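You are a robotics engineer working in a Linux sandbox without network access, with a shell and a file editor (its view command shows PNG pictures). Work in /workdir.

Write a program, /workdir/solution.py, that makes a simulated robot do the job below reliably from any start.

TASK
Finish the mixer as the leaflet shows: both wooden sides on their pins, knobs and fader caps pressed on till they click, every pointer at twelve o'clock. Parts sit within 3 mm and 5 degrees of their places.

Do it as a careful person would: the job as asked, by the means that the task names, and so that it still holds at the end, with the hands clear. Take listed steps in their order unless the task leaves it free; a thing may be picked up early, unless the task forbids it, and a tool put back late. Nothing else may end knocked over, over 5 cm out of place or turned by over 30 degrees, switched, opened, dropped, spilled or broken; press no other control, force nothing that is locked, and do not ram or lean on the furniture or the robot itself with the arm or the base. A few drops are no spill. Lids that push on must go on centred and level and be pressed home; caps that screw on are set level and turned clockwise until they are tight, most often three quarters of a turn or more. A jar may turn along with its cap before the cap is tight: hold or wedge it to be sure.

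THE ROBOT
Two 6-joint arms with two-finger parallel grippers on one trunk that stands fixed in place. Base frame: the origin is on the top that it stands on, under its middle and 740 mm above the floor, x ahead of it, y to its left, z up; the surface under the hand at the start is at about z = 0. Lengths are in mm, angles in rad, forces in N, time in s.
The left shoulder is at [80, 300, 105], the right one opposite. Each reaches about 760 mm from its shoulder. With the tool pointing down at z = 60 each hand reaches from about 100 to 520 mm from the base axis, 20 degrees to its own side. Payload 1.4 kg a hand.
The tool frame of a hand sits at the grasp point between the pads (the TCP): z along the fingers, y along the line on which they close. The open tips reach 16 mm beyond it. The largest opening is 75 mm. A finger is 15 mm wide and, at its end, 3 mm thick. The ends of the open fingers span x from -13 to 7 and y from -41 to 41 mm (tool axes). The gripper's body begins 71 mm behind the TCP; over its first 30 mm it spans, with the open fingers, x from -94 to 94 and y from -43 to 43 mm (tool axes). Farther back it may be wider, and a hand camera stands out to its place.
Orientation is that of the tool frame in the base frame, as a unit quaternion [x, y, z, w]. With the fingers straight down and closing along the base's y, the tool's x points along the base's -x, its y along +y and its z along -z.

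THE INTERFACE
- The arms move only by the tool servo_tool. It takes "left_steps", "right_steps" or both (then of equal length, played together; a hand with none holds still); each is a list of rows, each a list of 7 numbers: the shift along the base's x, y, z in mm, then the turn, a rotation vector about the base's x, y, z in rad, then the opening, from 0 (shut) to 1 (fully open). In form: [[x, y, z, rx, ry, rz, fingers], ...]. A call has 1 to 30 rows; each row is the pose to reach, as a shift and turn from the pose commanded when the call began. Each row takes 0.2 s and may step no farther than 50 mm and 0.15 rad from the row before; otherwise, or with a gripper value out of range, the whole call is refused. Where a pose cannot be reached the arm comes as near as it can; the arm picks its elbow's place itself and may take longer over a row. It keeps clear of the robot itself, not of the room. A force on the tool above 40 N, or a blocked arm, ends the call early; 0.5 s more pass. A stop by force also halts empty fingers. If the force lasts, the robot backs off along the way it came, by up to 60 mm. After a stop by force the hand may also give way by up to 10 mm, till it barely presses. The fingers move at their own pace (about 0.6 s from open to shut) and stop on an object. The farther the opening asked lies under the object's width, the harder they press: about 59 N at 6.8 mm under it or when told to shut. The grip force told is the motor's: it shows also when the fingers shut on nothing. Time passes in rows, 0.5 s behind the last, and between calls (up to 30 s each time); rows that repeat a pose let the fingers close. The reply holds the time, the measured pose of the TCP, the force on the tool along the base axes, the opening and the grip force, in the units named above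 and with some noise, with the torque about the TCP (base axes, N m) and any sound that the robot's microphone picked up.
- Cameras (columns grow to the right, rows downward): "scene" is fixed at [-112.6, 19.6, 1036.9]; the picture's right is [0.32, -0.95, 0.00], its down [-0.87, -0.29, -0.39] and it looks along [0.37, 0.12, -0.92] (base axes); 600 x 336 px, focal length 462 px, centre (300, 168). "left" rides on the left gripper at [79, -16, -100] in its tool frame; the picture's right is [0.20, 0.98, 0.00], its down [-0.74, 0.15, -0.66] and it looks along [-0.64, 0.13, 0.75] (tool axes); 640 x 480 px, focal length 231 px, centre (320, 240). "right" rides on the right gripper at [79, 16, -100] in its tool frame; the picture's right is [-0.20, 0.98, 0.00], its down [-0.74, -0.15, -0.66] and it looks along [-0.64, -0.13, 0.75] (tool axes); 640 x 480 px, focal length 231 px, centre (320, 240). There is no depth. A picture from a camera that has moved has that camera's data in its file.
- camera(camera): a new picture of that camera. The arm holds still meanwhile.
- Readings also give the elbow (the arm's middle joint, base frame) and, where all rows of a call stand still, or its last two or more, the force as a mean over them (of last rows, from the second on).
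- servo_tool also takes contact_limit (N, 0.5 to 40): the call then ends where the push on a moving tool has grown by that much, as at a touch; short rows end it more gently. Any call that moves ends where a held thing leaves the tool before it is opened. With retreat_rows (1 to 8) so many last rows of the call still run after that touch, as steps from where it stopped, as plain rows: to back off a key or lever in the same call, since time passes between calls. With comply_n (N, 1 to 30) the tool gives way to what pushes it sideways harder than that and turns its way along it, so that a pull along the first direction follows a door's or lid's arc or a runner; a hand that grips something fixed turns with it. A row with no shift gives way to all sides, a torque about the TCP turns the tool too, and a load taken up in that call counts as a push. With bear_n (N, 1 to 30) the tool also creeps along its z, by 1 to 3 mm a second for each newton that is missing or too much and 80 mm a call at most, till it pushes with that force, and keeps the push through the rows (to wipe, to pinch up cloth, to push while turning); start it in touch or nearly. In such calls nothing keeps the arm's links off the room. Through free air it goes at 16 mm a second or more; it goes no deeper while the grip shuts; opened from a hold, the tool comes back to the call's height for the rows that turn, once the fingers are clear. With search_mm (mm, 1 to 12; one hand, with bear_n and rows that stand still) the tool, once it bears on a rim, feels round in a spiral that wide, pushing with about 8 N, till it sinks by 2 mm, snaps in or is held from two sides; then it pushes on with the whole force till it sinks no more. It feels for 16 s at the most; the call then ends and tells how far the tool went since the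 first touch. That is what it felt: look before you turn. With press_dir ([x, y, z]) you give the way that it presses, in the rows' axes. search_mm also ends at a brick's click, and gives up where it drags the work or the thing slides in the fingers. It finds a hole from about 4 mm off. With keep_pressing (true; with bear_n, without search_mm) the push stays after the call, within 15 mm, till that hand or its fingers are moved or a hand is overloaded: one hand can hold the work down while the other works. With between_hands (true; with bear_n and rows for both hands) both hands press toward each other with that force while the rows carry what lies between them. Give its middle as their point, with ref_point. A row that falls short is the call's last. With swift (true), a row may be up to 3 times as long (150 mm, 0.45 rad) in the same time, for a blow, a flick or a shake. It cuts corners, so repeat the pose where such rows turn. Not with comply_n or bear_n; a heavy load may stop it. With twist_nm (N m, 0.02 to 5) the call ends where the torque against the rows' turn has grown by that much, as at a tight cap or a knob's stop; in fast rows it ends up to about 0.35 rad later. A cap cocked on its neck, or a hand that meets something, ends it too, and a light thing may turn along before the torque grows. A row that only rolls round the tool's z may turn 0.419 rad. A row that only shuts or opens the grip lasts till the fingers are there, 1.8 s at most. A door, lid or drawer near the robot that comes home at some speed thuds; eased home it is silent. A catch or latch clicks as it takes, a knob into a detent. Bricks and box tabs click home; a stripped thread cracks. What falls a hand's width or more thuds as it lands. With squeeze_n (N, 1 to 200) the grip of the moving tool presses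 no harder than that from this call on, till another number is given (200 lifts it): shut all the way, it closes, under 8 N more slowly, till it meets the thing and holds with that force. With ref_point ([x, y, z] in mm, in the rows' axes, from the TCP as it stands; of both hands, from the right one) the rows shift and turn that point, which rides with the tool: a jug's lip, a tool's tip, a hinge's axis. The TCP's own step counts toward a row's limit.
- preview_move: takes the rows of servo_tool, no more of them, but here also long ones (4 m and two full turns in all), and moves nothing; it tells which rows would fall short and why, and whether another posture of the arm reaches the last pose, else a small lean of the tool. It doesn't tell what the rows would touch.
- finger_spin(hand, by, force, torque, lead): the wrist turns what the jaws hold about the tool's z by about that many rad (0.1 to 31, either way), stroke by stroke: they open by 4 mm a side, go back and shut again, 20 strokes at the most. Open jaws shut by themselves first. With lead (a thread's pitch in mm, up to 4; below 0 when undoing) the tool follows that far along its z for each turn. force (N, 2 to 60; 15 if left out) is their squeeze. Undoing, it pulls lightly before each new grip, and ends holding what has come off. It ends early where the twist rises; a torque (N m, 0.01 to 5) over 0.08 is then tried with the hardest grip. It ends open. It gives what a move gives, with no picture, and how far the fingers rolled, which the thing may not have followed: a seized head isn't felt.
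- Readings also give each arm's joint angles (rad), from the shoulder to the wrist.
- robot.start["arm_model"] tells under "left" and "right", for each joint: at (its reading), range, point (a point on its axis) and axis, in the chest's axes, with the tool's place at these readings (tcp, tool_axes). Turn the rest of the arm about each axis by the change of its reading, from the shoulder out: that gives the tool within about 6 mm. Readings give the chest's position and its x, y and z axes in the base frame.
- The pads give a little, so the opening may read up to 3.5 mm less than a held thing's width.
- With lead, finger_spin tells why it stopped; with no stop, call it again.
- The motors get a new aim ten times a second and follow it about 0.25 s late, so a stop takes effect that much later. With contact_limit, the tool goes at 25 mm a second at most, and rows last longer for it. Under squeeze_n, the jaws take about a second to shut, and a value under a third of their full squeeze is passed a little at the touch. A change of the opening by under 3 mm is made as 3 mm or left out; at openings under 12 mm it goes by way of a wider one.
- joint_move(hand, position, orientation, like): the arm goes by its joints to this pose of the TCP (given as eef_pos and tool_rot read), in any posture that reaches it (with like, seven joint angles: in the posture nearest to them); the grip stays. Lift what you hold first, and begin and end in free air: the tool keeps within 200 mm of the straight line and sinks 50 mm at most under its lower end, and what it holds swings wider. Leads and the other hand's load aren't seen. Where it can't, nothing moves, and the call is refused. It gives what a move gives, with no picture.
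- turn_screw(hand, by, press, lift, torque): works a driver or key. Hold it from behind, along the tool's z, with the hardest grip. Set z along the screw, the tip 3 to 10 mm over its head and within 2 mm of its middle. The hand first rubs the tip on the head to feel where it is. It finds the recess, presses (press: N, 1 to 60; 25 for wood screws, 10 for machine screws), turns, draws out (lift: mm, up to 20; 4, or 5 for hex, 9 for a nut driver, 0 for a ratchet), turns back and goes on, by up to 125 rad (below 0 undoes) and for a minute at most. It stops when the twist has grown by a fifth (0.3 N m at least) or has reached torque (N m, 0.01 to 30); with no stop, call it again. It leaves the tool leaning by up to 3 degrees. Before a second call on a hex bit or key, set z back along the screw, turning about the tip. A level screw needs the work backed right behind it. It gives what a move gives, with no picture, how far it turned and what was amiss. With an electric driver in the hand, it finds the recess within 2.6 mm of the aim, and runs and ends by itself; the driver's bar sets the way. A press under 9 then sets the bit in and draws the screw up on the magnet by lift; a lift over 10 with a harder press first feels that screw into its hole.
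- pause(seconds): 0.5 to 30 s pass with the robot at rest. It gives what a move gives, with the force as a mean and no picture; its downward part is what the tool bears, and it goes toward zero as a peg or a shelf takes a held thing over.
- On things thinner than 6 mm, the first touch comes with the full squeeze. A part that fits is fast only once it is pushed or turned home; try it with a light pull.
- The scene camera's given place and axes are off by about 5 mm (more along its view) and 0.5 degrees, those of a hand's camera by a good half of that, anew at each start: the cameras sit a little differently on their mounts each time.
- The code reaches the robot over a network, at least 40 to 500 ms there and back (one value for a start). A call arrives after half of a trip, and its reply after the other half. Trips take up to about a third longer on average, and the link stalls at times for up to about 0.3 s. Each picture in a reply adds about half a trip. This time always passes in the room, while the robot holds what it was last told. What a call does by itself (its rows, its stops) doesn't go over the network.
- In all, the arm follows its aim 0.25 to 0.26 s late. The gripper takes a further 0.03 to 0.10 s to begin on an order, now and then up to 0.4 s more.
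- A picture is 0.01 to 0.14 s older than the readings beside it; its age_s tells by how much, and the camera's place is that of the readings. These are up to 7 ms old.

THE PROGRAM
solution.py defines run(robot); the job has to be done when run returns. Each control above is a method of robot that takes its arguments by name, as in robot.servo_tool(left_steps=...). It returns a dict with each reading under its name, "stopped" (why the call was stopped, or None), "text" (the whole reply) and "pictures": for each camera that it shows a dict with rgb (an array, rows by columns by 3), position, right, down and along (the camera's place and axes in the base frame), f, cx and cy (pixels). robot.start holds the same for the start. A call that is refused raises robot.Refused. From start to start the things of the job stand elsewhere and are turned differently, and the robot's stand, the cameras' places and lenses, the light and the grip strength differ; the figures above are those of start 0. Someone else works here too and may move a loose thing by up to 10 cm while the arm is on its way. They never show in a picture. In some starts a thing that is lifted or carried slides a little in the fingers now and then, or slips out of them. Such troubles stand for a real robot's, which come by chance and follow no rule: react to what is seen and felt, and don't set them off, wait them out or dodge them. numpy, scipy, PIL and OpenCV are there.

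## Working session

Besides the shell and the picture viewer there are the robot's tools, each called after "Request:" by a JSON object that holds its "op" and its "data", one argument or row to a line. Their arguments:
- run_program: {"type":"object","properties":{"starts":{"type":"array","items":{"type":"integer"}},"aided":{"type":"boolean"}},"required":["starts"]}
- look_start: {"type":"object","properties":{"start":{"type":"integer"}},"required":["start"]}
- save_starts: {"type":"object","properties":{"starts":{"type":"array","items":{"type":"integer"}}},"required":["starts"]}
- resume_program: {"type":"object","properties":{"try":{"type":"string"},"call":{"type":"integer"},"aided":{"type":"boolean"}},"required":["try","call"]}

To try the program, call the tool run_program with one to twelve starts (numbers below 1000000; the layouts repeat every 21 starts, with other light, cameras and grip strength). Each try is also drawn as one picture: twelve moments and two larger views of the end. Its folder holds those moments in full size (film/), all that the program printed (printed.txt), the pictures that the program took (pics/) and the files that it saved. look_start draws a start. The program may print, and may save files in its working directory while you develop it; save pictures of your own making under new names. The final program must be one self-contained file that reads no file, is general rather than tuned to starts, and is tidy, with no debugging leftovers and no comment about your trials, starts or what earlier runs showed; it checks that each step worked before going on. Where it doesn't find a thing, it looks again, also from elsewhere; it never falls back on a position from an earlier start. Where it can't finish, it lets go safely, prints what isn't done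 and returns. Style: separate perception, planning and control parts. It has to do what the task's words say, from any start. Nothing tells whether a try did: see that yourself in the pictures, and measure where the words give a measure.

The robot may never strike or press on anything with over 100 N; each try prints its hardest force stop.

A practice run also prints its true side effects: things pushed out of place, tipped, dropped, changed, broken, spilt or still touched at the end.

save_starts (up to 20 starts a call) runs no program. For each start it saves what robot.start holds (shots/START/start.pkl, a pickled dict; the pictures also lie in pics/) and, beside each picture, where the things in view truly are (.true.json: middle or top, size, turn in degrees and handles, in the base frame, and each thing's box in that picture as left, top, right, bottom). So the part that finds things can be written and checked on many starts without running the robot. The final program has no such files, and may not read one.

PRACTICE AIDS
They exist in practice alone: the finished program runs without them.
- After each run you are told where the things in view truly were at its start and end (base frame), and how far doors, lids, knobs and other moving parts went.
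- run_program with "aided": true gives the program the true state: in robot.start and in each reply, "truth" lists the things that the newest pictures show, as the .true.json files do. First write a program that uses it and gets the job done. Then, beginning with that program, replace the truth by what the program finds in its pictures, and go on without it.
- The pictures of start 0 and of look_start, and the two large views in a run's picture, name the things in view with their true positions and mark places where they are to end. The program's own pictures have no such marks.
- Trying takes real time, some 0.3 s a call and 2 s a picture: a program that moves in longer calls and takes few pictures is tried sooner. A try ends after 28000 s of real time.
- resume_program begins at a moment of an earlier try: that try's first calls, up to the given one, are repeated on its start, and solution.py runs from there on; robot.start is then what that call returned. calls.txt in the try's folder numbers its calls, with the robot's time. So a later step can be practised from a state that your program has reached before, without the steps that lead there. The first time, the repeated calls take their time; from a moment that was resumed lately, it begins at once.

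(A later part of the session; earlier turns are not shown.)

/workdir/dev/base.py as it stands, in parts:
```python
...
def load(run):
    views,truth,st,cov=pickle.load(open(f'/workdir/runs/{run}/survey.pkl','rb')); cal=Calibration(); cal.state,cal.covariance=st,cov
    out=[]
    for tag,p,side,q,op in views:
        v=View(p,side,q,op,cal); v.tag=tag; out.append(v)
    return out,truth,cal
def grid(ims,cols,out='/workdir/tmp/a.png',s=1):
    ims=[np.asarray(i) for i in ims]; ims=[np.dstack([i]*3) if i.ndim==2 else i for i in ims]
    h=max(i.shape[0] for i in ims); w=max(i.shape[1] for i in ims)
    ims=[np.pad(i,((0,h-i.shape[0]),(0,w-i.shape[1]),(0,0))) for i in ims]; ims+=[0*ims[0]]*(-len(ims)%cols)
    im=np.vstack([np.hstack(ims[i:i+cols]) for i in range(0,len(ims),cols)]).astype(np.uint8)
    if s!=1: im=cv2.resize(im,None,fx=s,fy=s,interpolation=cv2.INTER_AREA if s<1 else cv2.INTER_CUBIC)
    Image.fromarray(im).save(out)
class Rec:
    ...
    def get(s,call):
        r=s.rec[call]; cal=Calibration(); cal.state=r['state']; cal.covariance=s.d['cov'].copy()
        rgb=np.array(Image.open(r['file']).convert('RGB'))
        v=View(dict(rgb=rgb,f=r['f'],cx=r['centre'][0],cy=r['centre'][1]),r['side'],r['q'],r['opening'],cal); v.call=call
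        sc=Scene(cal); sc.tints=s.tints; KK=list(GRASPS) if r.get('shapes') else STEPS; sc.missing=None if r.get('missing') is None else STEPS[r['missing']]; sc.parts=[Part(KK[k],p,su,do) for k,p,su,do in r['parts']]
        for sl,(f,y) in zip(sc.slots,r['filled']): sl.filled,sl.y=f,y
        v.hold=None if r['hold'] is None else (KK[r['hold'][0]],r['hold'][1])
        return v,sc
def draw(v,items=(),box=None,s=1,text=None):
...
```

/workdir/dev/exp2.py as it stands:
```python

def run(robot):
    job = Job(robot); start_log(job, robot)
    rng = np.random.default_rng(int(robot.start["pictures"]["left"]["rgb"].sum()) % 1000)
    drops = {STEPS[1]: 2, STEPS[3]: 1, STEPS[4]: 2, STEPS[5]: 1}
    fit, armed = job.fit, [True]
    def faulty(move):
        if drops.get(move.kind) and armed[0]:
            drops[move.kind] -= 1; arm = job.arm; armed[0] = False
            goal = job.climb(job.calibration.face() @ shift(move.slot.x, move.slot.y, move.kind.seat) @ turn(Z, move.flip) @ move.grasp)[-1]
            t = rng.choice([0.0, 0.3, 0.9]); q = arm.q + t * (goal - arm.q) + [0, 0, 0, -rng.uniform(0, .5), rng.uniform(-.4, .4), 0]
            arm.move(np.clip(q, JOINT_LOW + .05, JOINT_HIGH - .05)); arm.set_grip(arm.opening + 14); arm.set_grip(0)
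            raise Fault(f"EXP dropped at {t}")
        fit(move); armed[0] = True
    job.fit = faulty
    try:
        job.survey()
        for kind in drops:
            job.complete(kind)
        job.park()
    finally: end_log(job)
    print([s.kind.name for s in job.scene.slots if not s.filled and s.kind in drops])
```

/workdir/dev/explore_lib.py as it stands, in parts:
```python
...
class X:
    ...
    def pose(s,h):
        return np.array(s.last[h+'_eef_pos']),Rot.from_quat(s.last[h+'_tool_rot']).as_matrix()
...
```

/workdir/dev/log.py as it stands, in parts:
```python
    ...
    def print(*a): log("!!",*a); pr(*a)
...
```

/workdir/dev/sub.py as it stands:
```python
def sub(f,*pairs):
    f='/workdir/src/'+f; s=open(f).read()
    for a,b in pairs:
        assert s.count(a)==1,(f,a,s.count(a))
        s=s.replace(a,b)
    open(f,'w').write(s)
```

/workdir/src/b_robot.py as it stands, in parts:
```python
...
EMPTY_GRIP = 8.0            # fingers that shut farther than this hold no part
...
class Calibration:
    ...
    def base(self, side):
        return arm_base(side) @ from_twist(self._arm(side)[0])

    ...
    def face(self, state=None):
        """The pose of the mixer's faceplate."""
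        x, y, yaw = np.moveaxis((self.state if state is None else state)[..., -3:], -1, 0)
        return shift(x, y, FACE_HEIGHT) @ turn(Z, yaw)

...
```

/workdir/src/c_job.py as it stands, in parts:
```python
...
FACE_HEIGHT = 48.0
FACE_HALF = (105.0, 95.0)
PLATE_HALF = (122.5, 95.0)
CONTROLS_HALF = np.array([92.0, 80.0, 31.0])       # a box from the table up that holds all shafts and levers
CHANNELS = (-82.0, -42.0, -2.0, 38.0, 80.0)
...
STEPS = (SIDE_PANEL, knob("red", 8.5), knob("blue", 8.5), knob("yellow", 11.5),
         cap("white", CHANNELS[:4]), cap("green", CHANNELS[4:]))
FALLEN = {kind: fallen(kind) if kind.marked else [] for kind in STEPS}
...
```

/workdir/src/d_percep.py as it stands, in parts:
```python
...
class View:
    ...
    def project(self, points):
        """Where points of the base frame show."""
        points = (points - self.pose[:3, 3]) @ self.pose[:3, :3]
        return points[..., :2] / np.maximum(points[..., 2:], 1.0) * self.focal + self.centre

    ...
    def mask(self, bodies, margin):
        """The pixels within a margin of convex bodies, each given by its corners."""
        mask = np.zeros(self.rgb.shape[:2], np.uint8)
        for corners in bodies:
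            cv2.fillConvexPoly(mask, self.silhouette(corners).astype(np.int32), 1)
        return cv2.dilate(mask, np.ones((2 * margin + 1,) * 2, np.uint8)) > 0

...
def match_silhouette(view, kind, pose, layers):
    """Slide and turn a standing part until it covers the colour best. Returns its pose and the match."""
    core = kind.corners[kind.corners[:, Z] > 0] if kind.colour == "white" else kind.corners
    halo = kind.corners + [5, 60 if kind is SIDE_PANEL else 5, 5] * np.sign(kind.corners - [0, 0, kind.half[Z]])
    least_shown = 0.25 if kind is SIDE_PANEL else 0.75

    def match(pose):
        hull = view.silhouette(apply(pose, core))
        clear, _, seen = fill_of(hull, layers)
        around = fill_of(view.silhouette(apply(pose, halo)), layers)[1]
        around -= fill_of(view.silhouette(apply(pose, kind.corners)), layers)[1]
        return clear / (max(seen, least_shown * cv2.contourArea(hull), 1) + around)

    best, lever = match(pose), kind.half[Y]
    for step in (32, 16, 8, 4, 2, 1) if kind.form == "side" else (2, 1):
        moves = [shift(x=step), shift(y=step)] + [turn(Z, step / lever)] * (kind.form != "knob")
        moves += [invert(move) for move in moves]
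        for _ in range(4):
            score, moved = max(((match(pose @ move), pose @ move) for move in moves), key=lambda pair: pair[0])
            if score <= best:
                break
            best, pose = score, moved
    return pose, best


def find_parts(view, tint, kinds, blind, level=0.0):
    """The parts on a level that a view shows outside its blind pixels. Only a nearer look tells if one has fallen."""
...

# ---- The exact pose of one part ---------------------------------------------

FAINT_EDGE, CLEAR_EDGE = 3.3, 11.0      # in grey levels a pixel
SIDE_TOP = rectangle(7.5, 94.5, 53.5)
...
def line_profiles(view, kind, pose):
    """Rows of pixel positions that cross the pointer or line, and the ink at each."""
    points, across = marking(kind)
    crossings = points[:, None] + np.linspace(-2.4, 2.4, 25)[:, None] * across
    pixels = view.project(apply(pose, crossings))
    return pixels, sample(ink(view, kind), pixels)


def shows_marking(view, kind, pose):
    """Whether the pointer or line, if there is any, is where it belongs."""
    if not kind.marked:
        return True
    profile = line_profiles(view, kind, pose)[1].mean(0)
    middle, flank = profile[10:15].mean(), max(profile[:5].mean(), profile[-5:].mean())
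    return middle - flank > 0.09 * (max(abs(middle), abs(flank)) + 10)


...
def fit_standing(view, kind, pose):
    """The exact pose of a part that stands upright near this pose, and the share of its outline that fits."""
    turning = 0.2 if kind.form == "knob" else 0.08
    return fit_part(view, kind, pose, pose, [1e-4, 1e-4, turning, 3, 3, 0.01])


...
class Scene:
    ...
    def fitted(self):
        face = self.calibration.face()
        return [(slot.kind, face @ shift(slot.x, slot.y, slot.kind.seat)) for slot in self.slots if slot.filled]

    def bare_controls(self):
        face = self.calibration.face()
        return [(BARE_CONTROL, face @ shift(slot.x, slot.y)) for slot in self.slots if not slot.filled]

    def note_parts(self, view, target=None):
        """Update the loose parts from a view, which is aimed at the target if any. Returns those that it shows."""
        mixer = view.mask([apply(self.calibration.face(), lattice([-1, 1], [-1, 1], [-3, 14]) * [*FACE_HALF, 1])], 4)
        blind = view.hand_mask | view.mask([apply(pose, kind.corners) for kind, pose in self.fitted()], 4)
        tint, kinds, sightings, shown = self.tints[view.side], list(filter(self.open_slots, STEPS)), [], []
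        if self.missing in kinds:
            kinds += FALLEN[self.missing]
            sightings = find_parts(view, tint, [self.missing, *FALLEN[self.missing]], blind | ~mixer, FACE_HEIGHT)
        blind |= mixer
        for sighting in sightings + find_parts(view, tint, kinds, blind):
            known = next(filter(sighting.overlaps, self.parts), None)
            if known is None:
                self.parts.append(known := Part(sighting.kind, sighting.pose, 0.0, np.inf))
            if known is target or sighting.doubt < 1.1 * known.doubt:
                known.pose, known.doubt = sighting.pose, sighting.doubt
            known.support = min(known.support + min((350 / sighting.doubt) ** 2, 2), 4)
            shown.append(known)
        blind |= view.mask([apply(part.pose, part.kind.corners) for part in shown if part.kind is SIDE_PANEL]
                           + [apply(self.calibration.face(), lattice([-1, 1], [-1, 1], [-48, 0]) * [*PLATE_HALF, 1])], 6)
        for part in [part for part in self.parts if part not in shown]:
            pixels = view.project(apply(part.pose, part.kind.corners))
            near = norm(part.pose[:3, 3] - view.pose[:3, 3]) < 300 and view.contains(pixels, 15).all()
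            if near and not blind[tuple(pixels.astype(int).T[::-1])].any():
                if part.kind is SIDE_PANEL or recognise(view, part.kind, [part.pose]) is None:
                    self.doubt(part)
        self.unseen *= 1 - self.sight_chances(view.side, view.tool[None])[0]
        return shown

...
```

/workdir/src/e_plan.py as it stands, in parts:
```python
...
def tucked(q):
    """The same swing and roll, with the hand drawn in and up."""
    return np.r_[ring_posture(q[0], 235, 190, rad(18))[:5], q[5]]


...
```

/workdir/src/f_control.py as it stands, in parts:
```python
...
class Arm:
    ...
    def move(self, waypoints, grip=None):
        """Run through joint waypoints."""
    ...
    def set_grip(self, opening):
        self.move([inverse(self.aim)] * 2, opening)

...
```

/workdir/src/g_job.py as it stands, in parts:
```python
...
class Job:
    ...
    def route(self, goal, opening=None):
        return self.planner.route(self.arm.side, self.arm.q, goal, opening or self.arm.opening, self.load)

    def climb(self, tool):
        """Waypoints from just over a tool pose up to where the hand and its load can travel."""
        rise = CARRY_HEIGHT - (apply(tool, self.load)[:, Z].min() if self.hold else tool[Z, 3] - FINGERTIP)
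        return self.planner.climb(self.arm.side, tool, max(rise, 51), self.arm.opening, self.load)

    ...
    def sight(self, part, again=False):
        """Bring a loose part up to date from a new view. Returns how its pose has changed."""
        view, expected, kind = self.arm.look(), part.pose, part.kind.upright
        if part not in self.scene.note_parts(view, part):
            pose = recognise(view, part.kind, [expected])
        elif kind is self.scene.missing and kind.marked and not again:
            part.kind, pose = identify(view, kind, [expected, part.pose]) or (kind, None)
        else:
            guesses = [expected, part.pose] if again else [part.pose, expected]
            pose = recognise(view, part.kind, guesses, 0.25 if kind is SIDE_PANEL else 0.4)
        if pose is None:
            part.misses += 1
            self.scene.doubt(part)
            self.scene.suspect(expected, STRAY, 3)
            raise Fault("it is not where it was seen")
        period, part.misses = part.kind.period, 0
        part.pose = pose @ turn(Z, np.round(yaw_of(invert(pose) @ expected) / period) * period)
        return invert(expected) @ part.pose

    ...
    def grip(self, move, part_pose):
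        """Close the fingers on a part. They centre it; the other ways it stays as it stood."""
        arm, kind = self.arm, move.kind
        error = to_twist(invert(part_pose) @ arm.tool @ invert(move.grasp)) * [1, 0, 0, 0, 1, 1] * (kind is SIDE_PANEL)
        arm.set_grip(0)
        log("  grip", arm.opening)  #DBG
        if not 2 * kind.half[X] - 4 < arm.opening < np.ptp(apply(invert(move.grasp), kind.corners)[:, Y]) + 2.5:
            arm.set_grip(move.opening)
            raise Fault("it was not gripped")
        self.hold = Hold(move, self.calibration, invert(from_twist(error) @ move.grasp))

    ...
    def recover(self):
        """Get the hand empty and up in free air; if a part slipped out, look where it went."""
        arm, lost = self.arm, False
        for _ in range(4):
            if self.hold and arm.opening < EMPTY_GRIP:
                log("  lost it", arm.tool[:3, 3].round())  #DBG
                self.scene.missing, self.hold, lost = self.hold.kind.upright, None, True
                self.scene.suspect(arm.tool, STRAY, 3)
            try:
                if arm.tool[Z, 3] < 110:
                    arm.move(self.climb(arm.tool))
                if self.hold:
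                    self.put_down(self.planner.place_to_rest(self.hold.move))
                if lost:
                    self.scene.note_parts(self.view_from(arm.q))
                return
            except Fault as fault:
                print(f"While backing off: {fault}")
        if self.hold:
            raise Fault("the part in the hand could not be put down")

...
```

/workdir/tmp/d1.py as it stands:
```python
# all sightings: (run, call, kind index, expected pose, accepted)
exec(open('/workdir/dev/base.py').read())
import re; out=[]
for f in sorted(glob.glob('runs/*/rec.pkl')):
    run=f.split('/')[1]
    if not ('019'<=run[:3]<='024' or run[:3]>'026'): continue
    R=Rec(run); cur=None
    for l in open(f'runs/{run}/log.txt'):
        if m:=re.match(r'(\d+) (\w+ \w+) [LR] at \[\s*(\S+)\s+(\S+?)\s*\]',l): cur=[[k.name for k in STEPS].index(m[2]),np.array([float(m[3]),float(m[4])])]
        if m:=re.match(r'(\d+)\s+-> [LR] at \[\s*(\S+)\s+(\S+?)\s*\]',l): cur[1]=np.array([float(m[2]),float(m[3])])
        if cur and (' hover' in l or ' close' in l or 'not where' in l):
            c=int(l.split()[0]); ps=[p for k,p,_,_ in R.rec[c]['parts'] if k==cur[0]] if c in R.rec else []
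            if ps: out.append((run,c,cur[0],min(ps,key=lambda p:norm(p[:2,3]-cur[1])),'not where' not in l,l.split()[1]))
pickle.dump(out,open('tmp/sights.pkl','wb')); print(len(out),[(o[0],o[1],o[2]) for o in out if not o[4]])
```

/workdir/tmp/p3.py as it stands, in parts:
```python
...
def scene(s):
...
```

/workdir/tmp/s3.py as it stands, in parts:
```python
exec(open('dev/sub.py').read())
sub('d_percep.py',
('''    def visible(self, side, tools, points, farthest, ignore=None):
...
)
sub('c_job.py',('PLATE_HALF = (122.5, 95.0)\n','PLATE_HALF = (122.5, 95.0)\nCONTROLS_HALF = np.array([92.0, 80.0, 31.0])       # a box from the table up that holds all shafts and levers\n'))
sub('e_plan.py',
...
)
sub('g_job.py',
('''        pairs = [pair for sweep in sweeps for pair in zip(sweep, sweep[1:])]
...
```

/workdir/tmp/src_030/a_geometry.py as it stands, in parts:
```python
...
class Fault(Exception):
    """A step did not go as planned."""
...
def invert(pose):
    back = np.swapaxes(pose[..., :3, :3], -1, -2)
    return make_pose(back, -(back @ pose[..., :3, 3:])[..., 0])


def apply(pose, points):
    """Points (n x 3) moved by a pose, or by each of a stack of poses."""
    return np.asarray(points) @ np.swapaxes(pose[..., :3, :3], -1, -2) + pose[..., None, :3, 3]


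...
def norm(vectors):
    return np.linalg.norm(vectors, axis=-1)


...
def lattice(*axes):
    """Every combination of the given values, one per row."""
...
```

View /workdir/tmp/a.png

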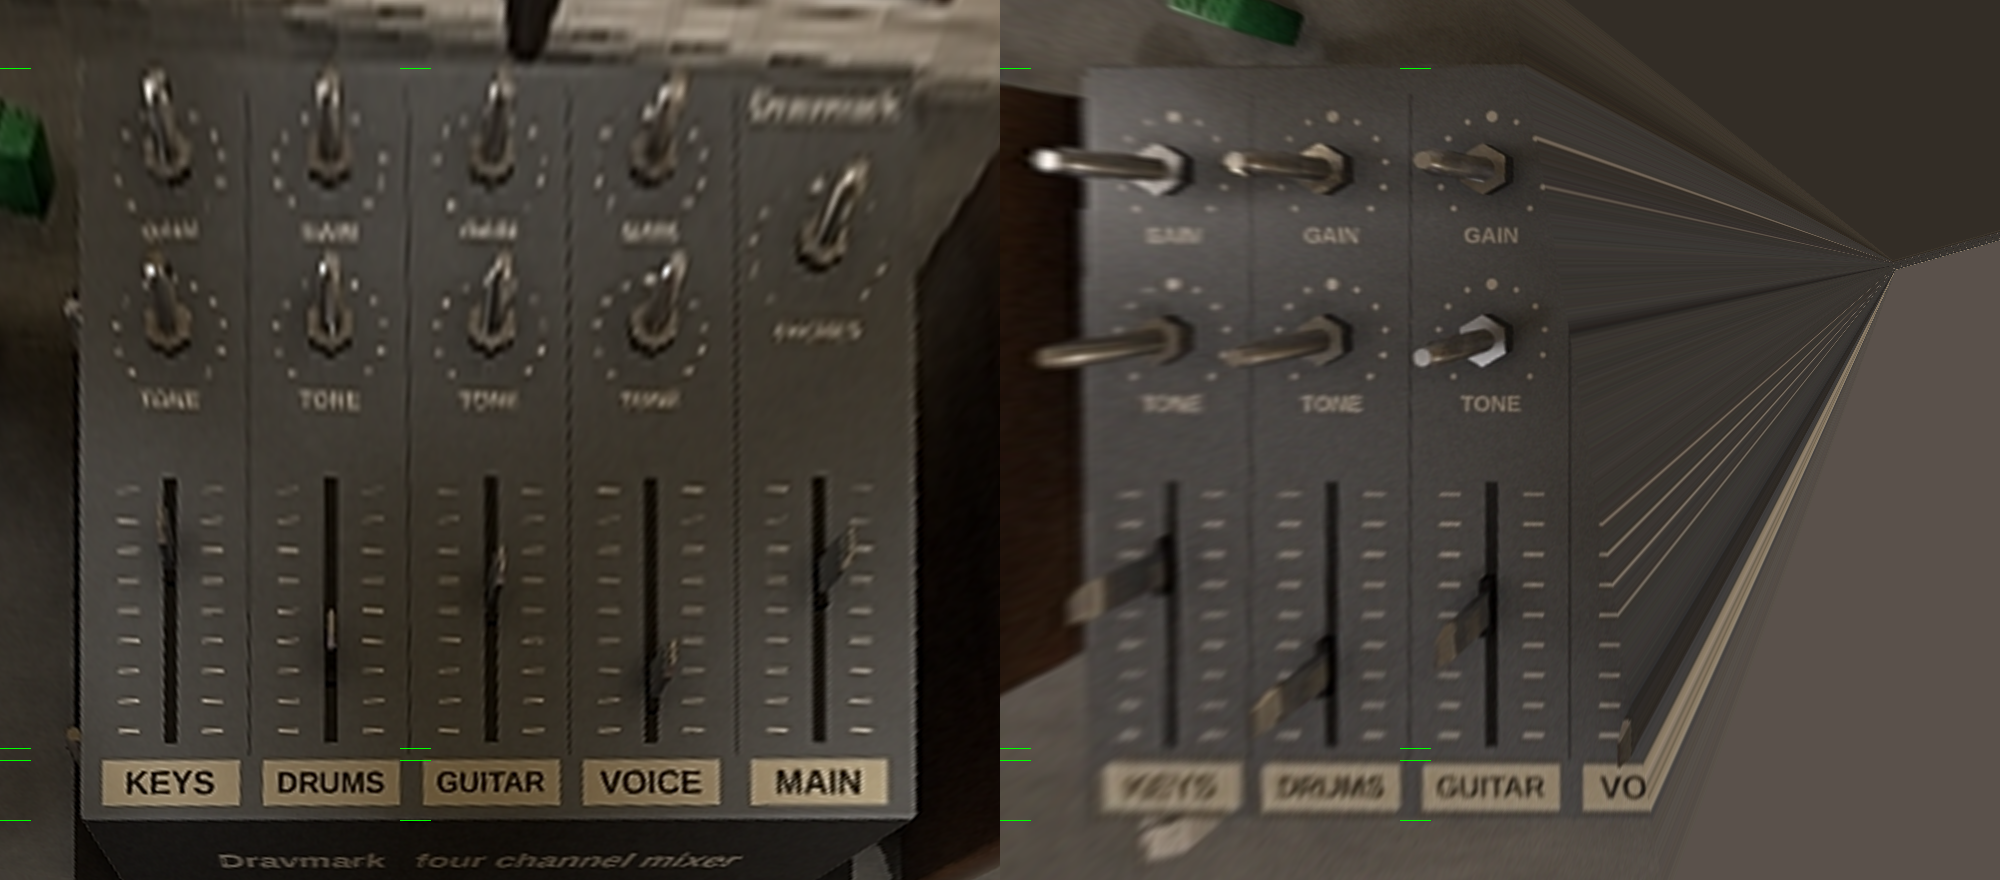

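```bash
cd /workdir; cat > tmp/s1.py <<'E'
exec(open('dev/sub.py').read())
sub('c_job.py',('''CONTROLS_HALF =''','''DARK_FACE = lattice([-101, 101], [-76, 91], [0])   # the faceplate without its rim and its light labels
CONTROLS_HALF ='''))
sub('d_percep.py',('''        mixer = view.mask([apply(self.calibration.face(), lattice([-1, 1], [-1, 1], [-3, 14]) * [*FACE_HALF, 1])], 4)
        blind = view.hand_mask''','''        face = self.calibration.face()
        blind = view.hand_mask'''),
('''            sightings = find_parts(view, tint, [self.missing, *FALLEN[self.missing]], blind | ~mixer, FACE_HEIGHT)
        blind |= mixer
''','''            off_face = ~view.mask([apply(face, DARK_FACE)], 0)
            sightings = find_parts(view, tint, [self.missing, *FALLEN[self.missing]], blind | off_face, FACE_HEIGHT)
        blind |= view.mask([apply(face, lattice([-1, 1], [-1, 1], [-3, 14]) * [*FACE_HALF, 1])], 4)
'''),
('''+ [apply(self.calibration.face(), lattice([-1, 1], [-1, 1], [-48, 0])''','''+ [apply(face, lattice([-1, 1], [-1, 1], [-48, 0])'''),
('''    def bare_controls(self):''','''    def is_fitted(self, pose):
        """Whether the part with this pose is one that has been fitted."""
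        return any(norm((pose - home)[:3, 3]) < 12 for _, home in self.fitted())

    def bare_controls(self):'''),
('''    profile = line_profiles(view, kind, pose)[1].mean(0)''','''    profile = line_profiles(view, kind, pose)[1][2 * (kind.form == "knob"):].mean(0)      # without a knob's bore'''))
sub('g_job.py',('''        if pose is None:
            part.misses += 1''','''        if pose is None or self.scene.is_fitted(pose):
            part.misses += 1'''),
('''            arm.set_grip(move.opening)
            raise Fault("it was not gripped")''','''            move.part.misses += 2 * (arm.opening < EMPTY_GRIP)
            arm.set_grip(move.opening)
            raise Fault("it was not gripped")'''),
('''        for _ in range(4):
            if self.hold and arm.opening < EMPTY_GRIP:''','''        for attempt in range(4):
            if self.hold and arm.opening < EMPTY_GRIP:'''),
('''                    arm.move(self.climb(arm.tool))
                if self.hold:''','''                    arm.move(self.route(tucked(arm.q)) if attempt % 2 else self.climb(arm.tool))
                if self.hold:'''))
E
python3 tmp/s1.py; cat > tmp/m1.py <<'E'
exec(open('/workdir/dev/base.py').read())
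ims=[]
for run,lo,hi in (('031_start44',360,702),('031_start50',422,677)):
    R=Rec(run); n=0
    for c in R.rec:
        if not lo<=c<=hi: continue
        v,sc=R.get(c); face=sc.calibration.face(); k=STEPS[4]; n+=1
        blind=v.hand_mask|v.mask([apply(p,kk.corners) for kk,p in sc.fitted()],4)|~v.mask([apply(face,DARK_FACE)],0)
        if blind.all(): continue
        for p in find_parts(v,sc.tints[v.side],[k,*FALLEN[k]],blind,FACE_HEIGHT):
            loc=(invert(face)@p.pose)[:2,3]; print(run,c,loc.round(),round(p.support,2),round(p.doubt), 'held' if v.hold else '')
            ims.append(draw(v,[(k,p.pose,(0,255,0))],(*v.project(p.pose[None,:3,3])[0],35),2))
    print(n)
grid(ims[:70],10)
E
time python3 tmp/m1.py
```

```text
031_start44 393 [71. 69.] 0.97 437 held
031_start44 393 [-81. -23.] 0.74 306 held
031_start44 393 [-94. -67.] 0.7 233 held
031_start44 399 [70. 69.] 0.97 459 
031_start44 399 [-94. -65.] 0.74 187 
031_start44 418 [59. 68.] 0.76 664 
031_start44 446 [59. 68.] 0.71 714 
031_start44 474 [59. 68.] 0.64 796 
031_start44 485 [67. 70.] 0.9 434 
031_start44 485 [-93. -73.] 0.65 423 
031_start44 488 [89. 72.] 0.78 468 
031_start44 491 [61. 70.] 0.79 474 
031_start44 504 [-60. -80.] 0.63 645 held
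031_start44 507 [-92. -65.] 0.78 229 held
031_start44 507 [-41. -50.] 0.64 371 held
031_start44 514 [-92. -66.] 0.76 243 
031_start44 534 [ 90. -65.] 0.67 290 
031_start44 549 [ 77. -65.] 0.77 418 
031_start44 549 [-98. -65.] 0.69 417 
031_start44 552 [ 72. -66.] 0.75 531 
031_start44 567 [-93. -65.] 0.82 283 
031_start44 591 [67. 71.] 0.91 661 
031_start44 591 [-94. -65.] 0.79 281 
031_start44 606 [72. 74.] 0.9 548 
031_start44 606 [ 74. -70.] 0.67 441 
031_start44 606 [-95. -65.] 0.65 509 
031_start44 609 [ 58. -75.] 0.9 385 
031_start44 609 [67. 67.] 0.87 447 
031_start44 618 [93. 70.] 0.79 443 
031_start44 618 [-63. -72.] 0.66 592 
031_start44 621 [-62. -74.] 0.95 312 
031_start44 629 [69. 71.] 0.8 715 
031_start44 629 [ 76. -65.] 0.77 587 
031_start44 629 [-98. -66.] 0.63 480 
031_start44 632 [ 57. -77.] 0.89 544 
031_start44 641 [-92. -66.] 0.77 407 
031_start44 641 [-64. -67.] 0.65 379 
031_start44 644 [-90. -73.] 0.71 433 
031_start44 644 [-16. -79.] 0.69 430 
031_start44 651 [-91.  37.] 0.69 408 
031_start44 662 [-87.   8.] 0.66 354 
031_start44 667 [-95. -55.] 0.68 746 
031_start44 667 [-64. -57.] 0.67 492 
031_start44 667 [-21. -56.] 0.65 492 
031_start44 673 [76. 76.] 0.72 279 
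031_start44 694 [-54. -72.] 0.68 418 held
68
031_start50 436 [56. 56.] 0.8 204 
031_start50 451 [ 11. -26.] 0.94 217 
031_start50 453 [ 11. -26.] 0.92 244 
031_start50 456 [ 53. -68.] 0.7 297 
031_start50 466 [60. 58.] 0.93 505 
031_start50 494 [59. 57.] 0.94 452 
031_start50 496 [89. 74.] 0.83 536 
031_start50 496 [55. 56.] 0.83 453 
031_start50 499 [57. 56.] 0.85 363 
031_start50 510 [-95. -81.] 0.7 455 
031_start50 517 [57. 56.] 0.88 273 held
031_start50 524 [57. 57.] 0.89 294 
031_start50 524 [-38.  -8.] 0.63 451 
031_start50 533 [54. 60.] 0.75 797 
031_start50 533 [-97. -66.] 0.66 430 
031_start50 537 [58. 55.] 0.92 429 
031_start50 537 [-91. -77.] 0.71 413 
031_start50 545 [56. 55.] 0.72 661 
031_start50 556 [-92. -64.] 0.7 359 
031_start50 574 [60. 65.] 0.91 645 
031_start50 577 [-79. -75.] 0.67 391 
031_start50 577 [-19. -71.] 0.65 433 
031_start50 585 [56. 57.] 0.83 537 
031_start50 587 [-72. -71.] 0.64 637 
031_start50 590 [-51. -73.] 0.77 556 
031_start50 598 [58. 57.] 0.71 372 
031_start50 601 [58. 56.] 0.87 237 
031_start50 612 [56. 50.] 0.73 432 
031_start50 621 [-97. -77.] 0.67 468 
031_start50 621 [77.  7.] 0.64 501 
031_start50 629 [59. 61.] 0.81 843 
031_start50 633 [-92. -65.] 0.65 462 
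031_start50 636 [-61. -67.] 0.62 317 
031_start50 639 [56. 57.] 0.87 357 
031_start50 639 [-27.  82.] 0.79 720 
031_start50 639 [-68.  85.] 0.67 994 
031_start50 653 [40. 86.] 0.7 506 
031_start50 656 [75. 77.] 1.0 534 
031_start50 656 [-95. -66.] 0.68 360 
53
real	0m33.742s
user	0m33.805s
sys	0m1.258s
```

View /workdir/tmp/a.png

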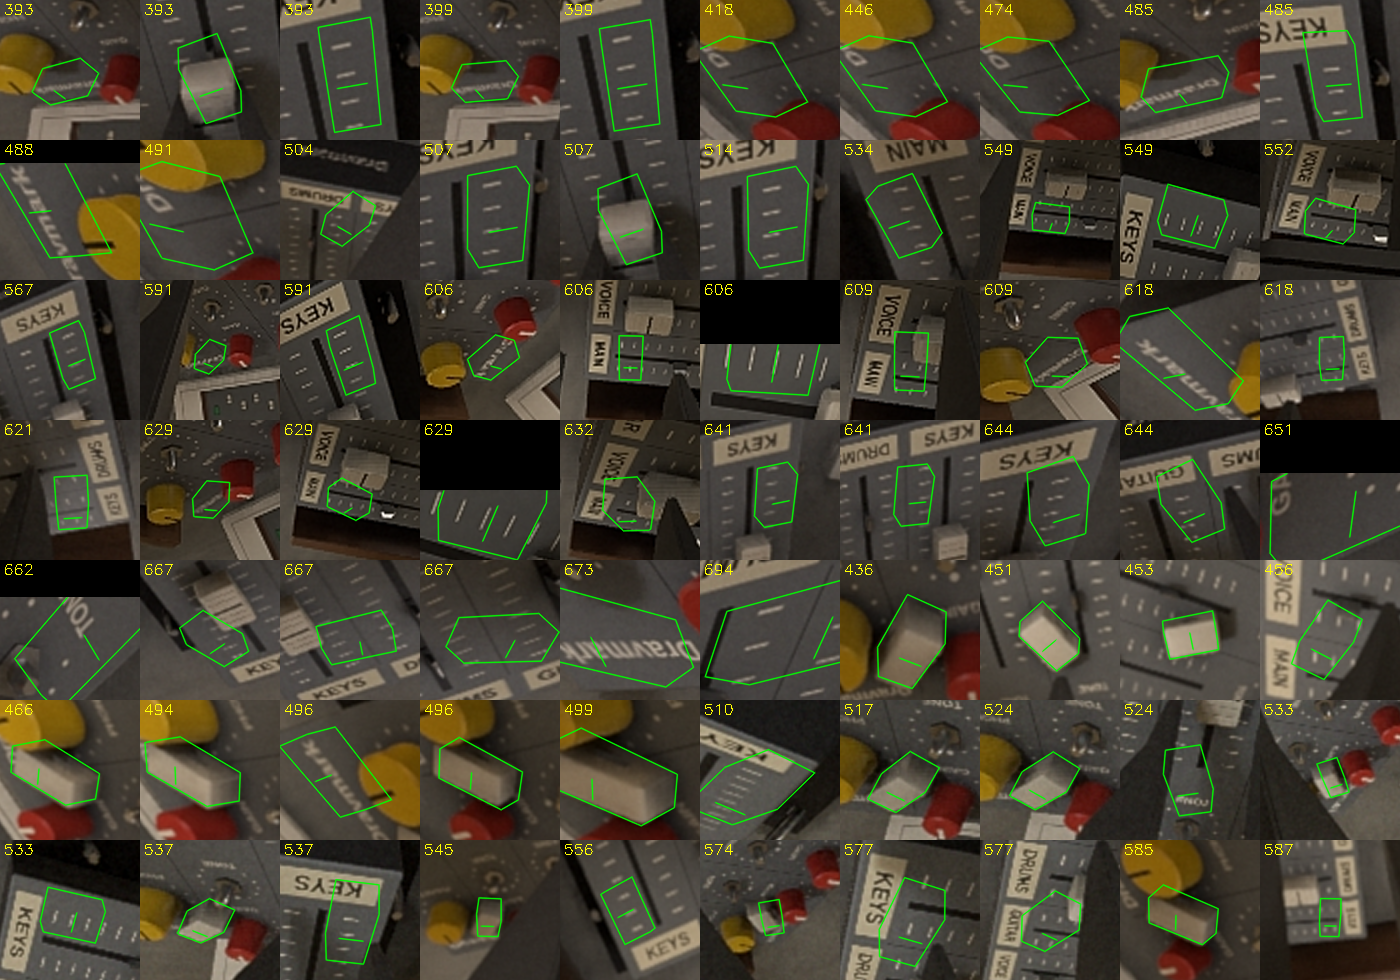

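```bash
cd /workdir; cat > tmp/m2.py <<'E'
exec(open('/workdir/dev/base.py').read())
def stands_out(view, part):
    grey = view.rgb.mean(2)
    body = [apply(part.pose, part.kind.corners)]
    inside = view.mask(body, 0)
    return np.percentile(grey[inside],60) / np.median(grey[view.mask(body, 8) & ~inside])
T=[];F=[]
for run,lo,hi in (('031_start44',360,702),('031_start50',422,677)):
    R=Rec(run); n=0
    for c in R.rec:
        if not lo<=c<=hi: continue
        v,sc=R.get(c); face=sc.calibration.face(); k=STEPS[4]; n+=1
        if v.hold: continue
        blind=v.hand_mask|v.mask([apply(p,kk.corners) for kk,p in sc.fitted()],4)|~v.mask([apply(face,DARK_FACE)],0)
        if blind.all(): continue
        for p in find_parts(v,sc.tints[v.side],[k,*FALLEN[k]],blind,FACE_HEIGHT):
            loc=(invert(face)@p.pose)[:2,3]; real=run[-2:]=='50' and min(norm(loc-[57,57]),norm(loc-[11,-26]))<10
            (T if real else F).append((round(stands_out(v,p),2),c))
print(sorted(T)); print(sorted(F))
E
python3 tmp/m2.py | sed 's/np.float64//g'
```

```text
[((1.35), 574), ((1.54), 533), ((1.54), 612), ((1.55), 537), ((1.77), 494), ((1.78), 466), ((1.86), 499), ((1.99), 585), ((2.01), 524), ((2.02), 629), ((2.03), 453), ((2.15), 451), ((2.17), 639), ((2.18), 436), ((2.19), 496), ((2.2), 545), ((2.26), 598), ((2.28), 601)]
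[((0.97), 590), ((0.99), 488), ((0.99), 609), ((0.99), 636), ((0.99), 667), ((1.0), 496), ((1.0), 587), ((1.02), 485), ((1.02), 641), ((1.02), 656), ((1.02), 667), ((1.03), 456), ((1.03), 577), ((1.03), 618), ((1.04), 399), ((1.04), 533), ((1.04), 656), ((1.05), 609), ((1.06), 567), ((1.07), 591), ((1.07), 591), ((1.07), 629), ((1.07), 633), ((1.08), 491), ((1.08), 618), ((1.08), 667), ((1.09), 399), ((1.09), 418), ((1.09), 606), ((1.09), 639), ((1.1), 446), ((1.1), 474), ((1.1), 606), ((1.11), 662), ((1.12), 514), ((1.12), 629), ((1.13), 556), ((1.13), 673), ((1.14), 639), ((1.16), 485), ((1.16), 552), ((1.16), 577), ((1.16), 606), ((1.17), 644), ((1.18), 651), ((1.21), 549), ((1.24), 534), ((1.25), 629), ((1.25), 641), ((1.25), 644), ((1.27), 549), ((1.31), 621), ((1.38), 632), ((1.4), 621), ((1.41), 537), ((1.52), 510), ((1.54), 524), ((1.79), 621), ((1.87), 653)]
```

```bash
cd /workdir; cat > tmp/s2.py <<'E'
exec(open('dev/sub.py').read())
sub('d_percep.py',('''

# ---- The exact pose of one part ----''','''

def stands_out(view, part):
    """Whether a sighted part is much lighter than what is around it."""
    grey, body = view.rgb.mean(2), [apply(part.pose, part.kind.corners)]
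    inside = view.mask(body, 0)
    return np.median(grey[inside]) > 1.35 * np.median(grey[view.mask(body, 8) & ~inside])


# ---- The exact pose of one part ----'''),
('''blind | off_face, FACE_HEIGHT)
''','''blind | off_face, FACE_HEIGHT)
            sightings = [part for part in sightings if part.kind.colour != "white" or stands_out(view, part)]
'''))
E
python3 tmp/s2.py; sed -i 's/np.percentile(grey\[inside\],60)/np.median(grey[inside])/' tmp/m2.py; python3 tmp/m2.py | sed 's/np.float64//g'; python3 tmp/d1.py; cat > tmp/k1.py <<'E'
exec(open('/workdir/dev/base.py').read())
S=pickle.load(open('tmp/sights.pkl','rb')); RR={}; out=[]
for run,c,k,p,ok,tag in S:
    if not ok or STEPS[k].form!='knob' or run[:3] not in('029','030') : continue
    R=RR.setdefault(run,None) or Rec(run); RR[run]=R
    v,sc=R.get(c); kind=STEPS[k]; p,sh=fit_standing(v,kind,p); prof=line_profiles(v,kind,p)[1]; r=[]
    for a in (0,2,3):
        pr=prof[a:].mean(0); m,f=pr[10:15].mean(),max(pr[:5].mean(),pr[-5:].mean()); r.append((m-f)/(max(abs(m),abs(f))+10))
    out.append(r+[k])
out=np.array(out); print(len(out)); print(out[np.argsort(out[:,1])[:12]])
R=Rec('031_start50')
for c in (384,388,357,373,392):
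    v,sc=R.get(c); p=[p for p in sc.parts if p.kind.colour=='yellow']; kind=STEPS[3]; p=max(p,key=lambda p:p.support).pose; p,sh=fit_standing(v,kind,p); prof=line_profiles(v,kind,p)[1]; r=[]
    for a in (0,2,3):
        pr=prof[a:].mean(0); m,f=pr[10:15].mean(),max(pr[:5].mean(),pr[-5:].mean()); r.append((m-f)/(max(abs(m),abs(f))+10))
    print(c,sh,np.array(r))
E
python3 tmp/k1.py
```

```text
[((1.11), 574), ((1.29), 533), ((1.29), 612), ((1.39), 537), ((1.49), 494), ((1.51), 466), ((1.56), 499), ((1.61), 524), ((1.66), 629), ((1.76), 585), ((1.85), 545), ((1.88), 496), ((1.89), 601), ((1.93), 436), ((2.0), 453), ((2.1), 451), ((2.1), 639), ((2.14), 598)]
[((0.94), 590), ((0.96), 609), ((0.97), 488), ((0.98), 496), ((0.98), 587), ((0.98), 636), ((0.98), 667), ((0.99), 656), ((1.01), 577), ((1.01), 609), ((1.01), 641), ((1.01), 667), ((1.02), 485), ((1.02), 618), ((1.02), 629), ((1.03), 399), ((1.03), 456), ((1.03), 533), ((1.03), 656), ((1.04), 399), ((1.04), 418), ((1.04), 591), ((1.04), 667), ((1.05), 446), ((1.05), 474), ((1.05), 491), ((1.05), 567), ((1.05), 606), ((1.06), 633), ((1.07), 591), ((1.07), 618), ((1.07), 639), ((1.09), 606), ((1.09), 606), ((1.1), 639), ((1.1), 662), ((1.11), 514), ((1.11), 629), ((1.11), 673), ((1.12), 485), ((1.12), 556), ((1.13), 577), ((1.13), 644), ((1.14), 552), ((1.16), 651), ((1.21), 534), ((1.21), 549), ((1.22), 629), ((1.23), 549), ((1.23), 641), ((1.23), 644), ((1.27), 621), ((1.33), 632), ((1.34), 621), ((1.38), 537), ((1.5), 510), ((1.51), 524), ((1.76), 621), ((1.82), 653)]
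1578 [('019_start1', 210, 1), ('019_start1', 584, 1), ('019_start1', 591, 1), ('019_start1', 593, 1), ('019_start1', 657, 1), ('019_start1', 668, 1), ('019_start1', 678, 1), ('019_start1', 682, 1), ('019_start1', 765, 1), ('019_start1', 776, 1), ('019_start9', 395, 4), ('020_start58', 116, 0), ('020_start58', 120, 0), ('020_start58', 172, 0), ('020_start58', 189, 0), ('020_start58', 191, 0), ('020_start58', 195, 0), ('020_start58', 197, 0), ('020_start58', 313, 0), ('020_start58', 317, 0), ('020_start58', 326, 0), ('020_start58', 328, 0), ('020_start58', 333, 0), ('020_start58', 506, 2), ('020_start58', 519, 2), ('020_start58', 532, 2), ('023_start43', 140, 0), ('023_start58', 257, 1), ('024_start44', 290, 2), ('024_start45', 358, 4), ('024_start48', 489, 4), ('024_start50', 440, 4), ('024_start52', 607, 5), ('024_start52', 717, 5), ('024_start54', 155, 0), ('024_start54', 500, 5), ('024_start54', 507, 5), ('024_start54', 585, 5), ('024_start54', 592, 5), ('024_start54', 600, 5), ('024_start59', 400, 4), ('029_start54', 277, 1), ('029_start54', 291, 1), ('029_start54', 309, 1), ('029_start54', 319, 1), ('029_start54', 358, 1), ('029_start54', 368, 1), ('029_start54', 405, 1), ('029_start54', 442, 1), ('029_start54', 477, 1), ('029_start54', 525, 1), ('029_start54', 537, 1), ('029_start54', 566, 1), ('029_start54', 594, 1), ('029_start54', 607, 1), ('030_start60', 297, 2), ('030_start64', 181, 1), ('031_start44', 379, 4), ('031_start50', 202, 1), ('031_start50', 612, 4), ('031_start50', 636, 4), ('031_start50', 653, 4)]
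319
[[-0.09 -0.15 -0.15  3.  ]
 [-0.03 -0.01 -0.    1.  ]
 [ 0.    0.01 -0.01  1.  ]
 [ 0.01  0.01 -0.    1.  ]
 [ 0.05  0.05  0.06  2.  ]
 [ 0.07  0.1   0.05  1.  ]
 [ 0.09  0.13  0.19  1.  ]
 [ 0.1   0.2   0.29  1.  ]
 [ 0.27  0.26  0.25  1.  ]
 [ 0.27  0.28  0.28  3.  ]
 [ 0.31  0.29  0.25  1.  ]
 [ 0.3   0.3   0.3   3.  ]]
384 0.8125 [0.08 0.04 0.02]
388 0.7764705882352941 [ 0.11  0.04 -0.03]
357 0.7017543859649122 [0.12 0.07 0.03]
373 0.6964285714285714 [0.14 0.09 0.04]
392 0.4666666666666667 [0.15 0.11 0.07]
```

```bash
cd /workdir; sed -i 's/\[1\]\[2 \* (kind.form == "knob"):\]/[1][3 * (kind.form == "knob"):]/' src/d_percep.py; grep -n "without a knob" src/d_percep.py; sed -i 's/drops = {STEPS\[1\]: 2, STEPS\[3\]: 1, STEPS\[4\]: 2, STEPS\[5\]: 1}/drops = {STEPS[4]: 2, STEPS[5]: 1}/; s/rng.choice(\[0.0, 0.3, 0.9\])/rng.choice([0.3, 0.9, 1.0])/' dev/exp2.py; cat src/[a-g]_*.py dev/log.py dev/exp2.py > solution.py; python3 -c "import solution"
```

```text
401:    profile = line_profiles(view, kind, pose)[1][3 * (kind.form == "knob"):].mean(0)      # without a knob's bore
```

Request:
{"op": "run_program", "data": {
  "starts": [44,50,3],
  "aided": true
}}

```text
start 44: the program ran to its end; ended at 3526 s after 1033 calls; force stops 0; side effects: none; picture: runs/032_start44/film.png
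truly, at the start (base frame, mm): mixer middle [321.0, -134.0, 31.0], turned -89.0 degrees; walnut side panel middle [321.0, 39.0, 27.0], turned -98.0 degrees; walnut side panel middle [325.0, -283.0, 27.0], turned -89.0 degrees; red mixer knob middle [99.0, 1.0, 9.0], turned 57.0 degrees; red mixer knob middle [420.0, -395.0, 9.0], turned -104.0 degrees; red mixer knob middle [318.0, 233.0, 9.0], turned -152.0 degrees; red mixer knob middle [179.0, -189.0, 9.0], turned 85.0 degrees; blue mixer knob middle [336.0, 181.0, 9.0], turned 98.0 degrees; blue mixer knob middle [342.0, -323.0, 9.0], turned -46.0 degrees; blue mixer knob middle [193.0, -413.0, 9.0], turned 108.0 degrees; blue mixer knob middle [434.0, 127.0, 9.0], turned -122.0 degrees; yellow mixer knob middle [265.0, -340.0, 9.0], turned -30.0 degrees; white fader cap middle [300.0, 142.0, 7.0], turned 74.0 degrees; white fader cap middle [310.0, -433.0, 7.0], turned 20.0 degrees; white fader cap middle [166.0, 20.0, 7.0], turned -77.0 degrees; white fader cap middle [424.0, -336.0, 7.0], turned 29.0 degrees
truly, at the end (base frame, mm): mixer middle [321.0, -134.0, 31.0], turned -89.0 degrees; walnut side panel middle [321.0, 39.0, 27.0], turned -98.0 degrees; walnut side panel middle [325.0, -283.0, 27.0], turned -89.0 degrees; red mixer knob middle [99.0, 1.0, 9.0], turned 57.0 degrees; red mixer knob middle [420.0, -395.0, 9.0], turned -104.0 degrees; red mixer knob middle [318.0, 233.0, 9.0], turned -152.0 degrees; red mixer knob middle [179.0, -189.0, 9.0], turned 85.0 degrees; blue mixer knob middle [336.0, 181.0, 9.0], turned 98.0 degrees; blue mixer knob middle [342.0, -323.0, 9.0], turned -46.0 degrees; blue mixer knob middle [193.0, -413.0, 9.0], turned 108.0 degrees; blue mixer knob middle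 [434.0, 127.0, 9.0], turned -122.0 degrees; yellow mixer knob middle [265.0, -340.0, 9.0], turned -30.0 degrees; white fader cap middle [260.0, -173.0, 57.0], turned -90.0 degrees; white fader cap middle [266.0, -93.0, 57.0], turned 90.0 degrees; white fader cap middle [293.0, 11.0, 7.0], turned 50.0 degrees; white fader cap middle [290.0, -53.0, 57.0], turned 91.0 degrees
white cap: EXP dropped at 0.3
white cap: EXP dropped at 1.0
white cap: none can be reached
white cap: none can be reached
white cap: it is not where it was seen
white cap: the arm fell short
white cap: none can be reached
white cap: none can be reached
white cap: none can be reached
white cap: none can be reached
white cap: none can be reached
white cap: none can be reached
white cap: none can be reached
white cap: none can be reached
white cap: none can be reached
white cap: it is not where it was seen
white cap: it is not where it was seen
white cap: it is not where it was seen
white cap: none can be reached
white cap: it is not where it was seen
white cap: it is not where it was seen
green cap: EXP dropped at 0.9
green cap: it is not where it was seen
green cap: none can be reached
green cap: none can be reached
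green cap: none can be reached
green cap: none can be reached
green cap: none can be reached
green cap: the arm fell short
green cap: none can be reached
green cap: none can be reached
green cap: none can be reached
green cap: none can be reached
['white cap', 'green cap']

start 50: the program ran to its end; ended at 975 s after 320 calls; force stops 0; side effects: none; picture: runs/032_start50/film.png
truly, at the start (base frame, mm): mixer middle [341.0, -28.0, 31.0], turned -94.0 degrees; walnut side panel middle [267.0, 130.0, 27.0], turned 92.0 degrees; walnut side panel middle [325.0, -183.0, 27.0], turned -89.0 degrees; red mixer knob middle [136.0, 45.0, 9.0], turned 166.0 degrees; red mixer knob middle [412.0, -339.0, 9.0], turned 107.0 degrees; red mixer knob middle [377.0, 214.0, 9.0], turned -25.0 degrees; red mixer knob middle [72.0, -55.0, 9.0], turned -64.0 degrees; blue mixer knob middle [380.0, 271.0, 9.0], turned 19.0 degrees; blue mixer knob middle [429.0, -235.0, 9.0], turned -69.0 degrees; blue mixer knob middle [343.0, -384.0, 9.0], turned -78.0 degrees; blue mixer knob middle [326.0, 243.0, 9.0], turned -165.0 degrees; white fader cap middle [101.0, 153.0, 7.0], turned 126.0 degrees; white fader cap middle [459.0, -323.0, 7.0], turned 86.0 degrees; white fader cap middle [367.0, -328.0, 7.0], turned -7.0 degrees; green fader cap middle [442.0, 141.0, 7.0], turned -134.0 degrees; green patch plug middle [405.0, -431.0, 5.0], turned 90.0 degrees
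truly, at the end (base frame, mm): mixer middle [341.0, -28.0, 31.0], turned -94.0 degrees; walnut side panel middle [267.0, 130.0, 27.0], turned 92.0 degrees; walnut side panel middle [325.0, -183.0, 27.0], turned -89.0 degrees; red mixer knob middle [136.0, 45.0, 9.0], turned 166.0 degrees; red mixer knob middle [412.0, -339.0, 9.0], turned 107.0 degrees; red mixer knob middle [377.0, 214.0, 9.0], turned -25.0 degrees; red mixer knob middle [72.0, -55.0, 9.0], turned -64.0 degrees; blue mixer knob middle [380.0, 271.0, 9.0], turned 19.0 degrees; blue mixer knob middle [429.0, -236.0, 9.0], turned -69.0 degrees; blue mixer knob middle [343.0, -384.0, 9.0], turned -78.0 degrees; blue mixer knob middle [326.0, 243.0, 9.0], turned -165.0 degrees; yellow mixer knob middle [262.0, -221.0, 9.0], turned 40.0 degrees; white fader cap middle [317.0, 56.0, 57.0], turned 87.0 degrees; white fader cap middle [302.0, -23.0, 57.0], turned 85.0 degrees; white fader cap middle [289.0, 18.0, 57.0], turned 86.0 degrees; white fader cap middle [277.0, -61.0, 57.0], turned -94.0 degrees
white cap: EXP dropped at 0.3
white cap: EXP dropped at 0.9
white cap: none can be reached
white cap: there is no room for the fingers
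green cap: it is not where it was seen
green cap: EXP dropped at 0.9
[]

start 3: the program ran to its end; ended at 1027 s after 351 calls; force stops 0; side effects: none; picture: runs/032_start3/film.png
truly, at the start (base frame, mm): mixer middle [256.0, 265.0, 31.0], turned -93.0 degrees; walnut side panel middle [408.0, 624.0, 27.0], turned 93.0 degrees; walnut side panel middle [183.0, 15.0, 27.0], turned 13.0 degrees; red mixer knob middle [317.0, 466.0, 9.0], turned -151.0 degrees; red mixer knob middle [391.0, 24.0, 9.0], turned -118.0 degrees; red mixer knob middle [307.0, 507.0, 9.0], turned -64.0 degrees; red mixer knob middle [239.0, 59.0, 9.0], turned 152.0 degrees; blue mixer knob middle [406.0, 557.0, 9.0], turned -139.0 degrees; blue mixer knob middle [381.0, 85.0, 9.0], turned -67.0 degrees; blue mixer knob middle [225.0, -109.0, 9.0], turned 180.0 degrees; blue mixer knob middle [478.0, 526.0, 9.0], turned -11.0 degrees; yellow mixer knob middle [297.0, 61.0, 9.0], turned -66.0 degrees; white fader cap middle [99.0, 550.0, 7.0], turned 67.0 degrees; white fader cap middle [346.0, -29.0, 7.0], turned 134.0 degrees; white fader cap middle [250.0, 526.0, 7.0], turned -91.0 degrees; white fader cap middle [448.0, 264.0, 7.0], turned -69.0 degrees
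truly, at the end (base frame, mm): mixer middle [256.0, 265.0, 31.0], turned -93.0 degrees; walnut side panel middle [408.0, 624.0, 27.0], turned 93.0 degrees; walnut side panel middle [183.0, 15.0, 27.0], turned 13.0 degrees; red mixer knob middle [317.0, 466.0, 9.0], turned -151.0 degrees; red mixer knob middle [391.0, 24.0, 9.0], turned -118.0 degrees; red mixer knob middle [307.0, 507.0, 9.0], turned -64.0 degrees; red mixer knob middle [239.0, 59.0, 9.0], turned 152.0 degrees; blue mixer knob middle [406.0, 557.0, 9.0], turned -139.0 degrees; blue mixer knob middle [381.0, 85.0, 9.0], turned -67.0 degrees; blue mixer knob middle [225.0, -109.0, 9.0], turned 180.0 degrees; blue mixer knob middle [478.0, 526.0, 9.0], turned -11.0 degrees; yellow mixer knob middle [297.0, 61.0, 9.0], turned -66.0 degrees; white fader cap middle [193.0, 230.0, 57.0], turned -93.0 degrees; white fader cap middle [217.0, 269.0, 57.0], turned 88.0 degrees; white fader cap middle [231.0, 348.0, 57.0], turned -93.0 degrees; white fader cap middle [204.0, 309.0, 57.0], turned -93.0 degrees
white cap: EXP dropped at 0.9
white cap: EXP dropped at 0.9
green cap: EXP dropped at 1.0
[]
```

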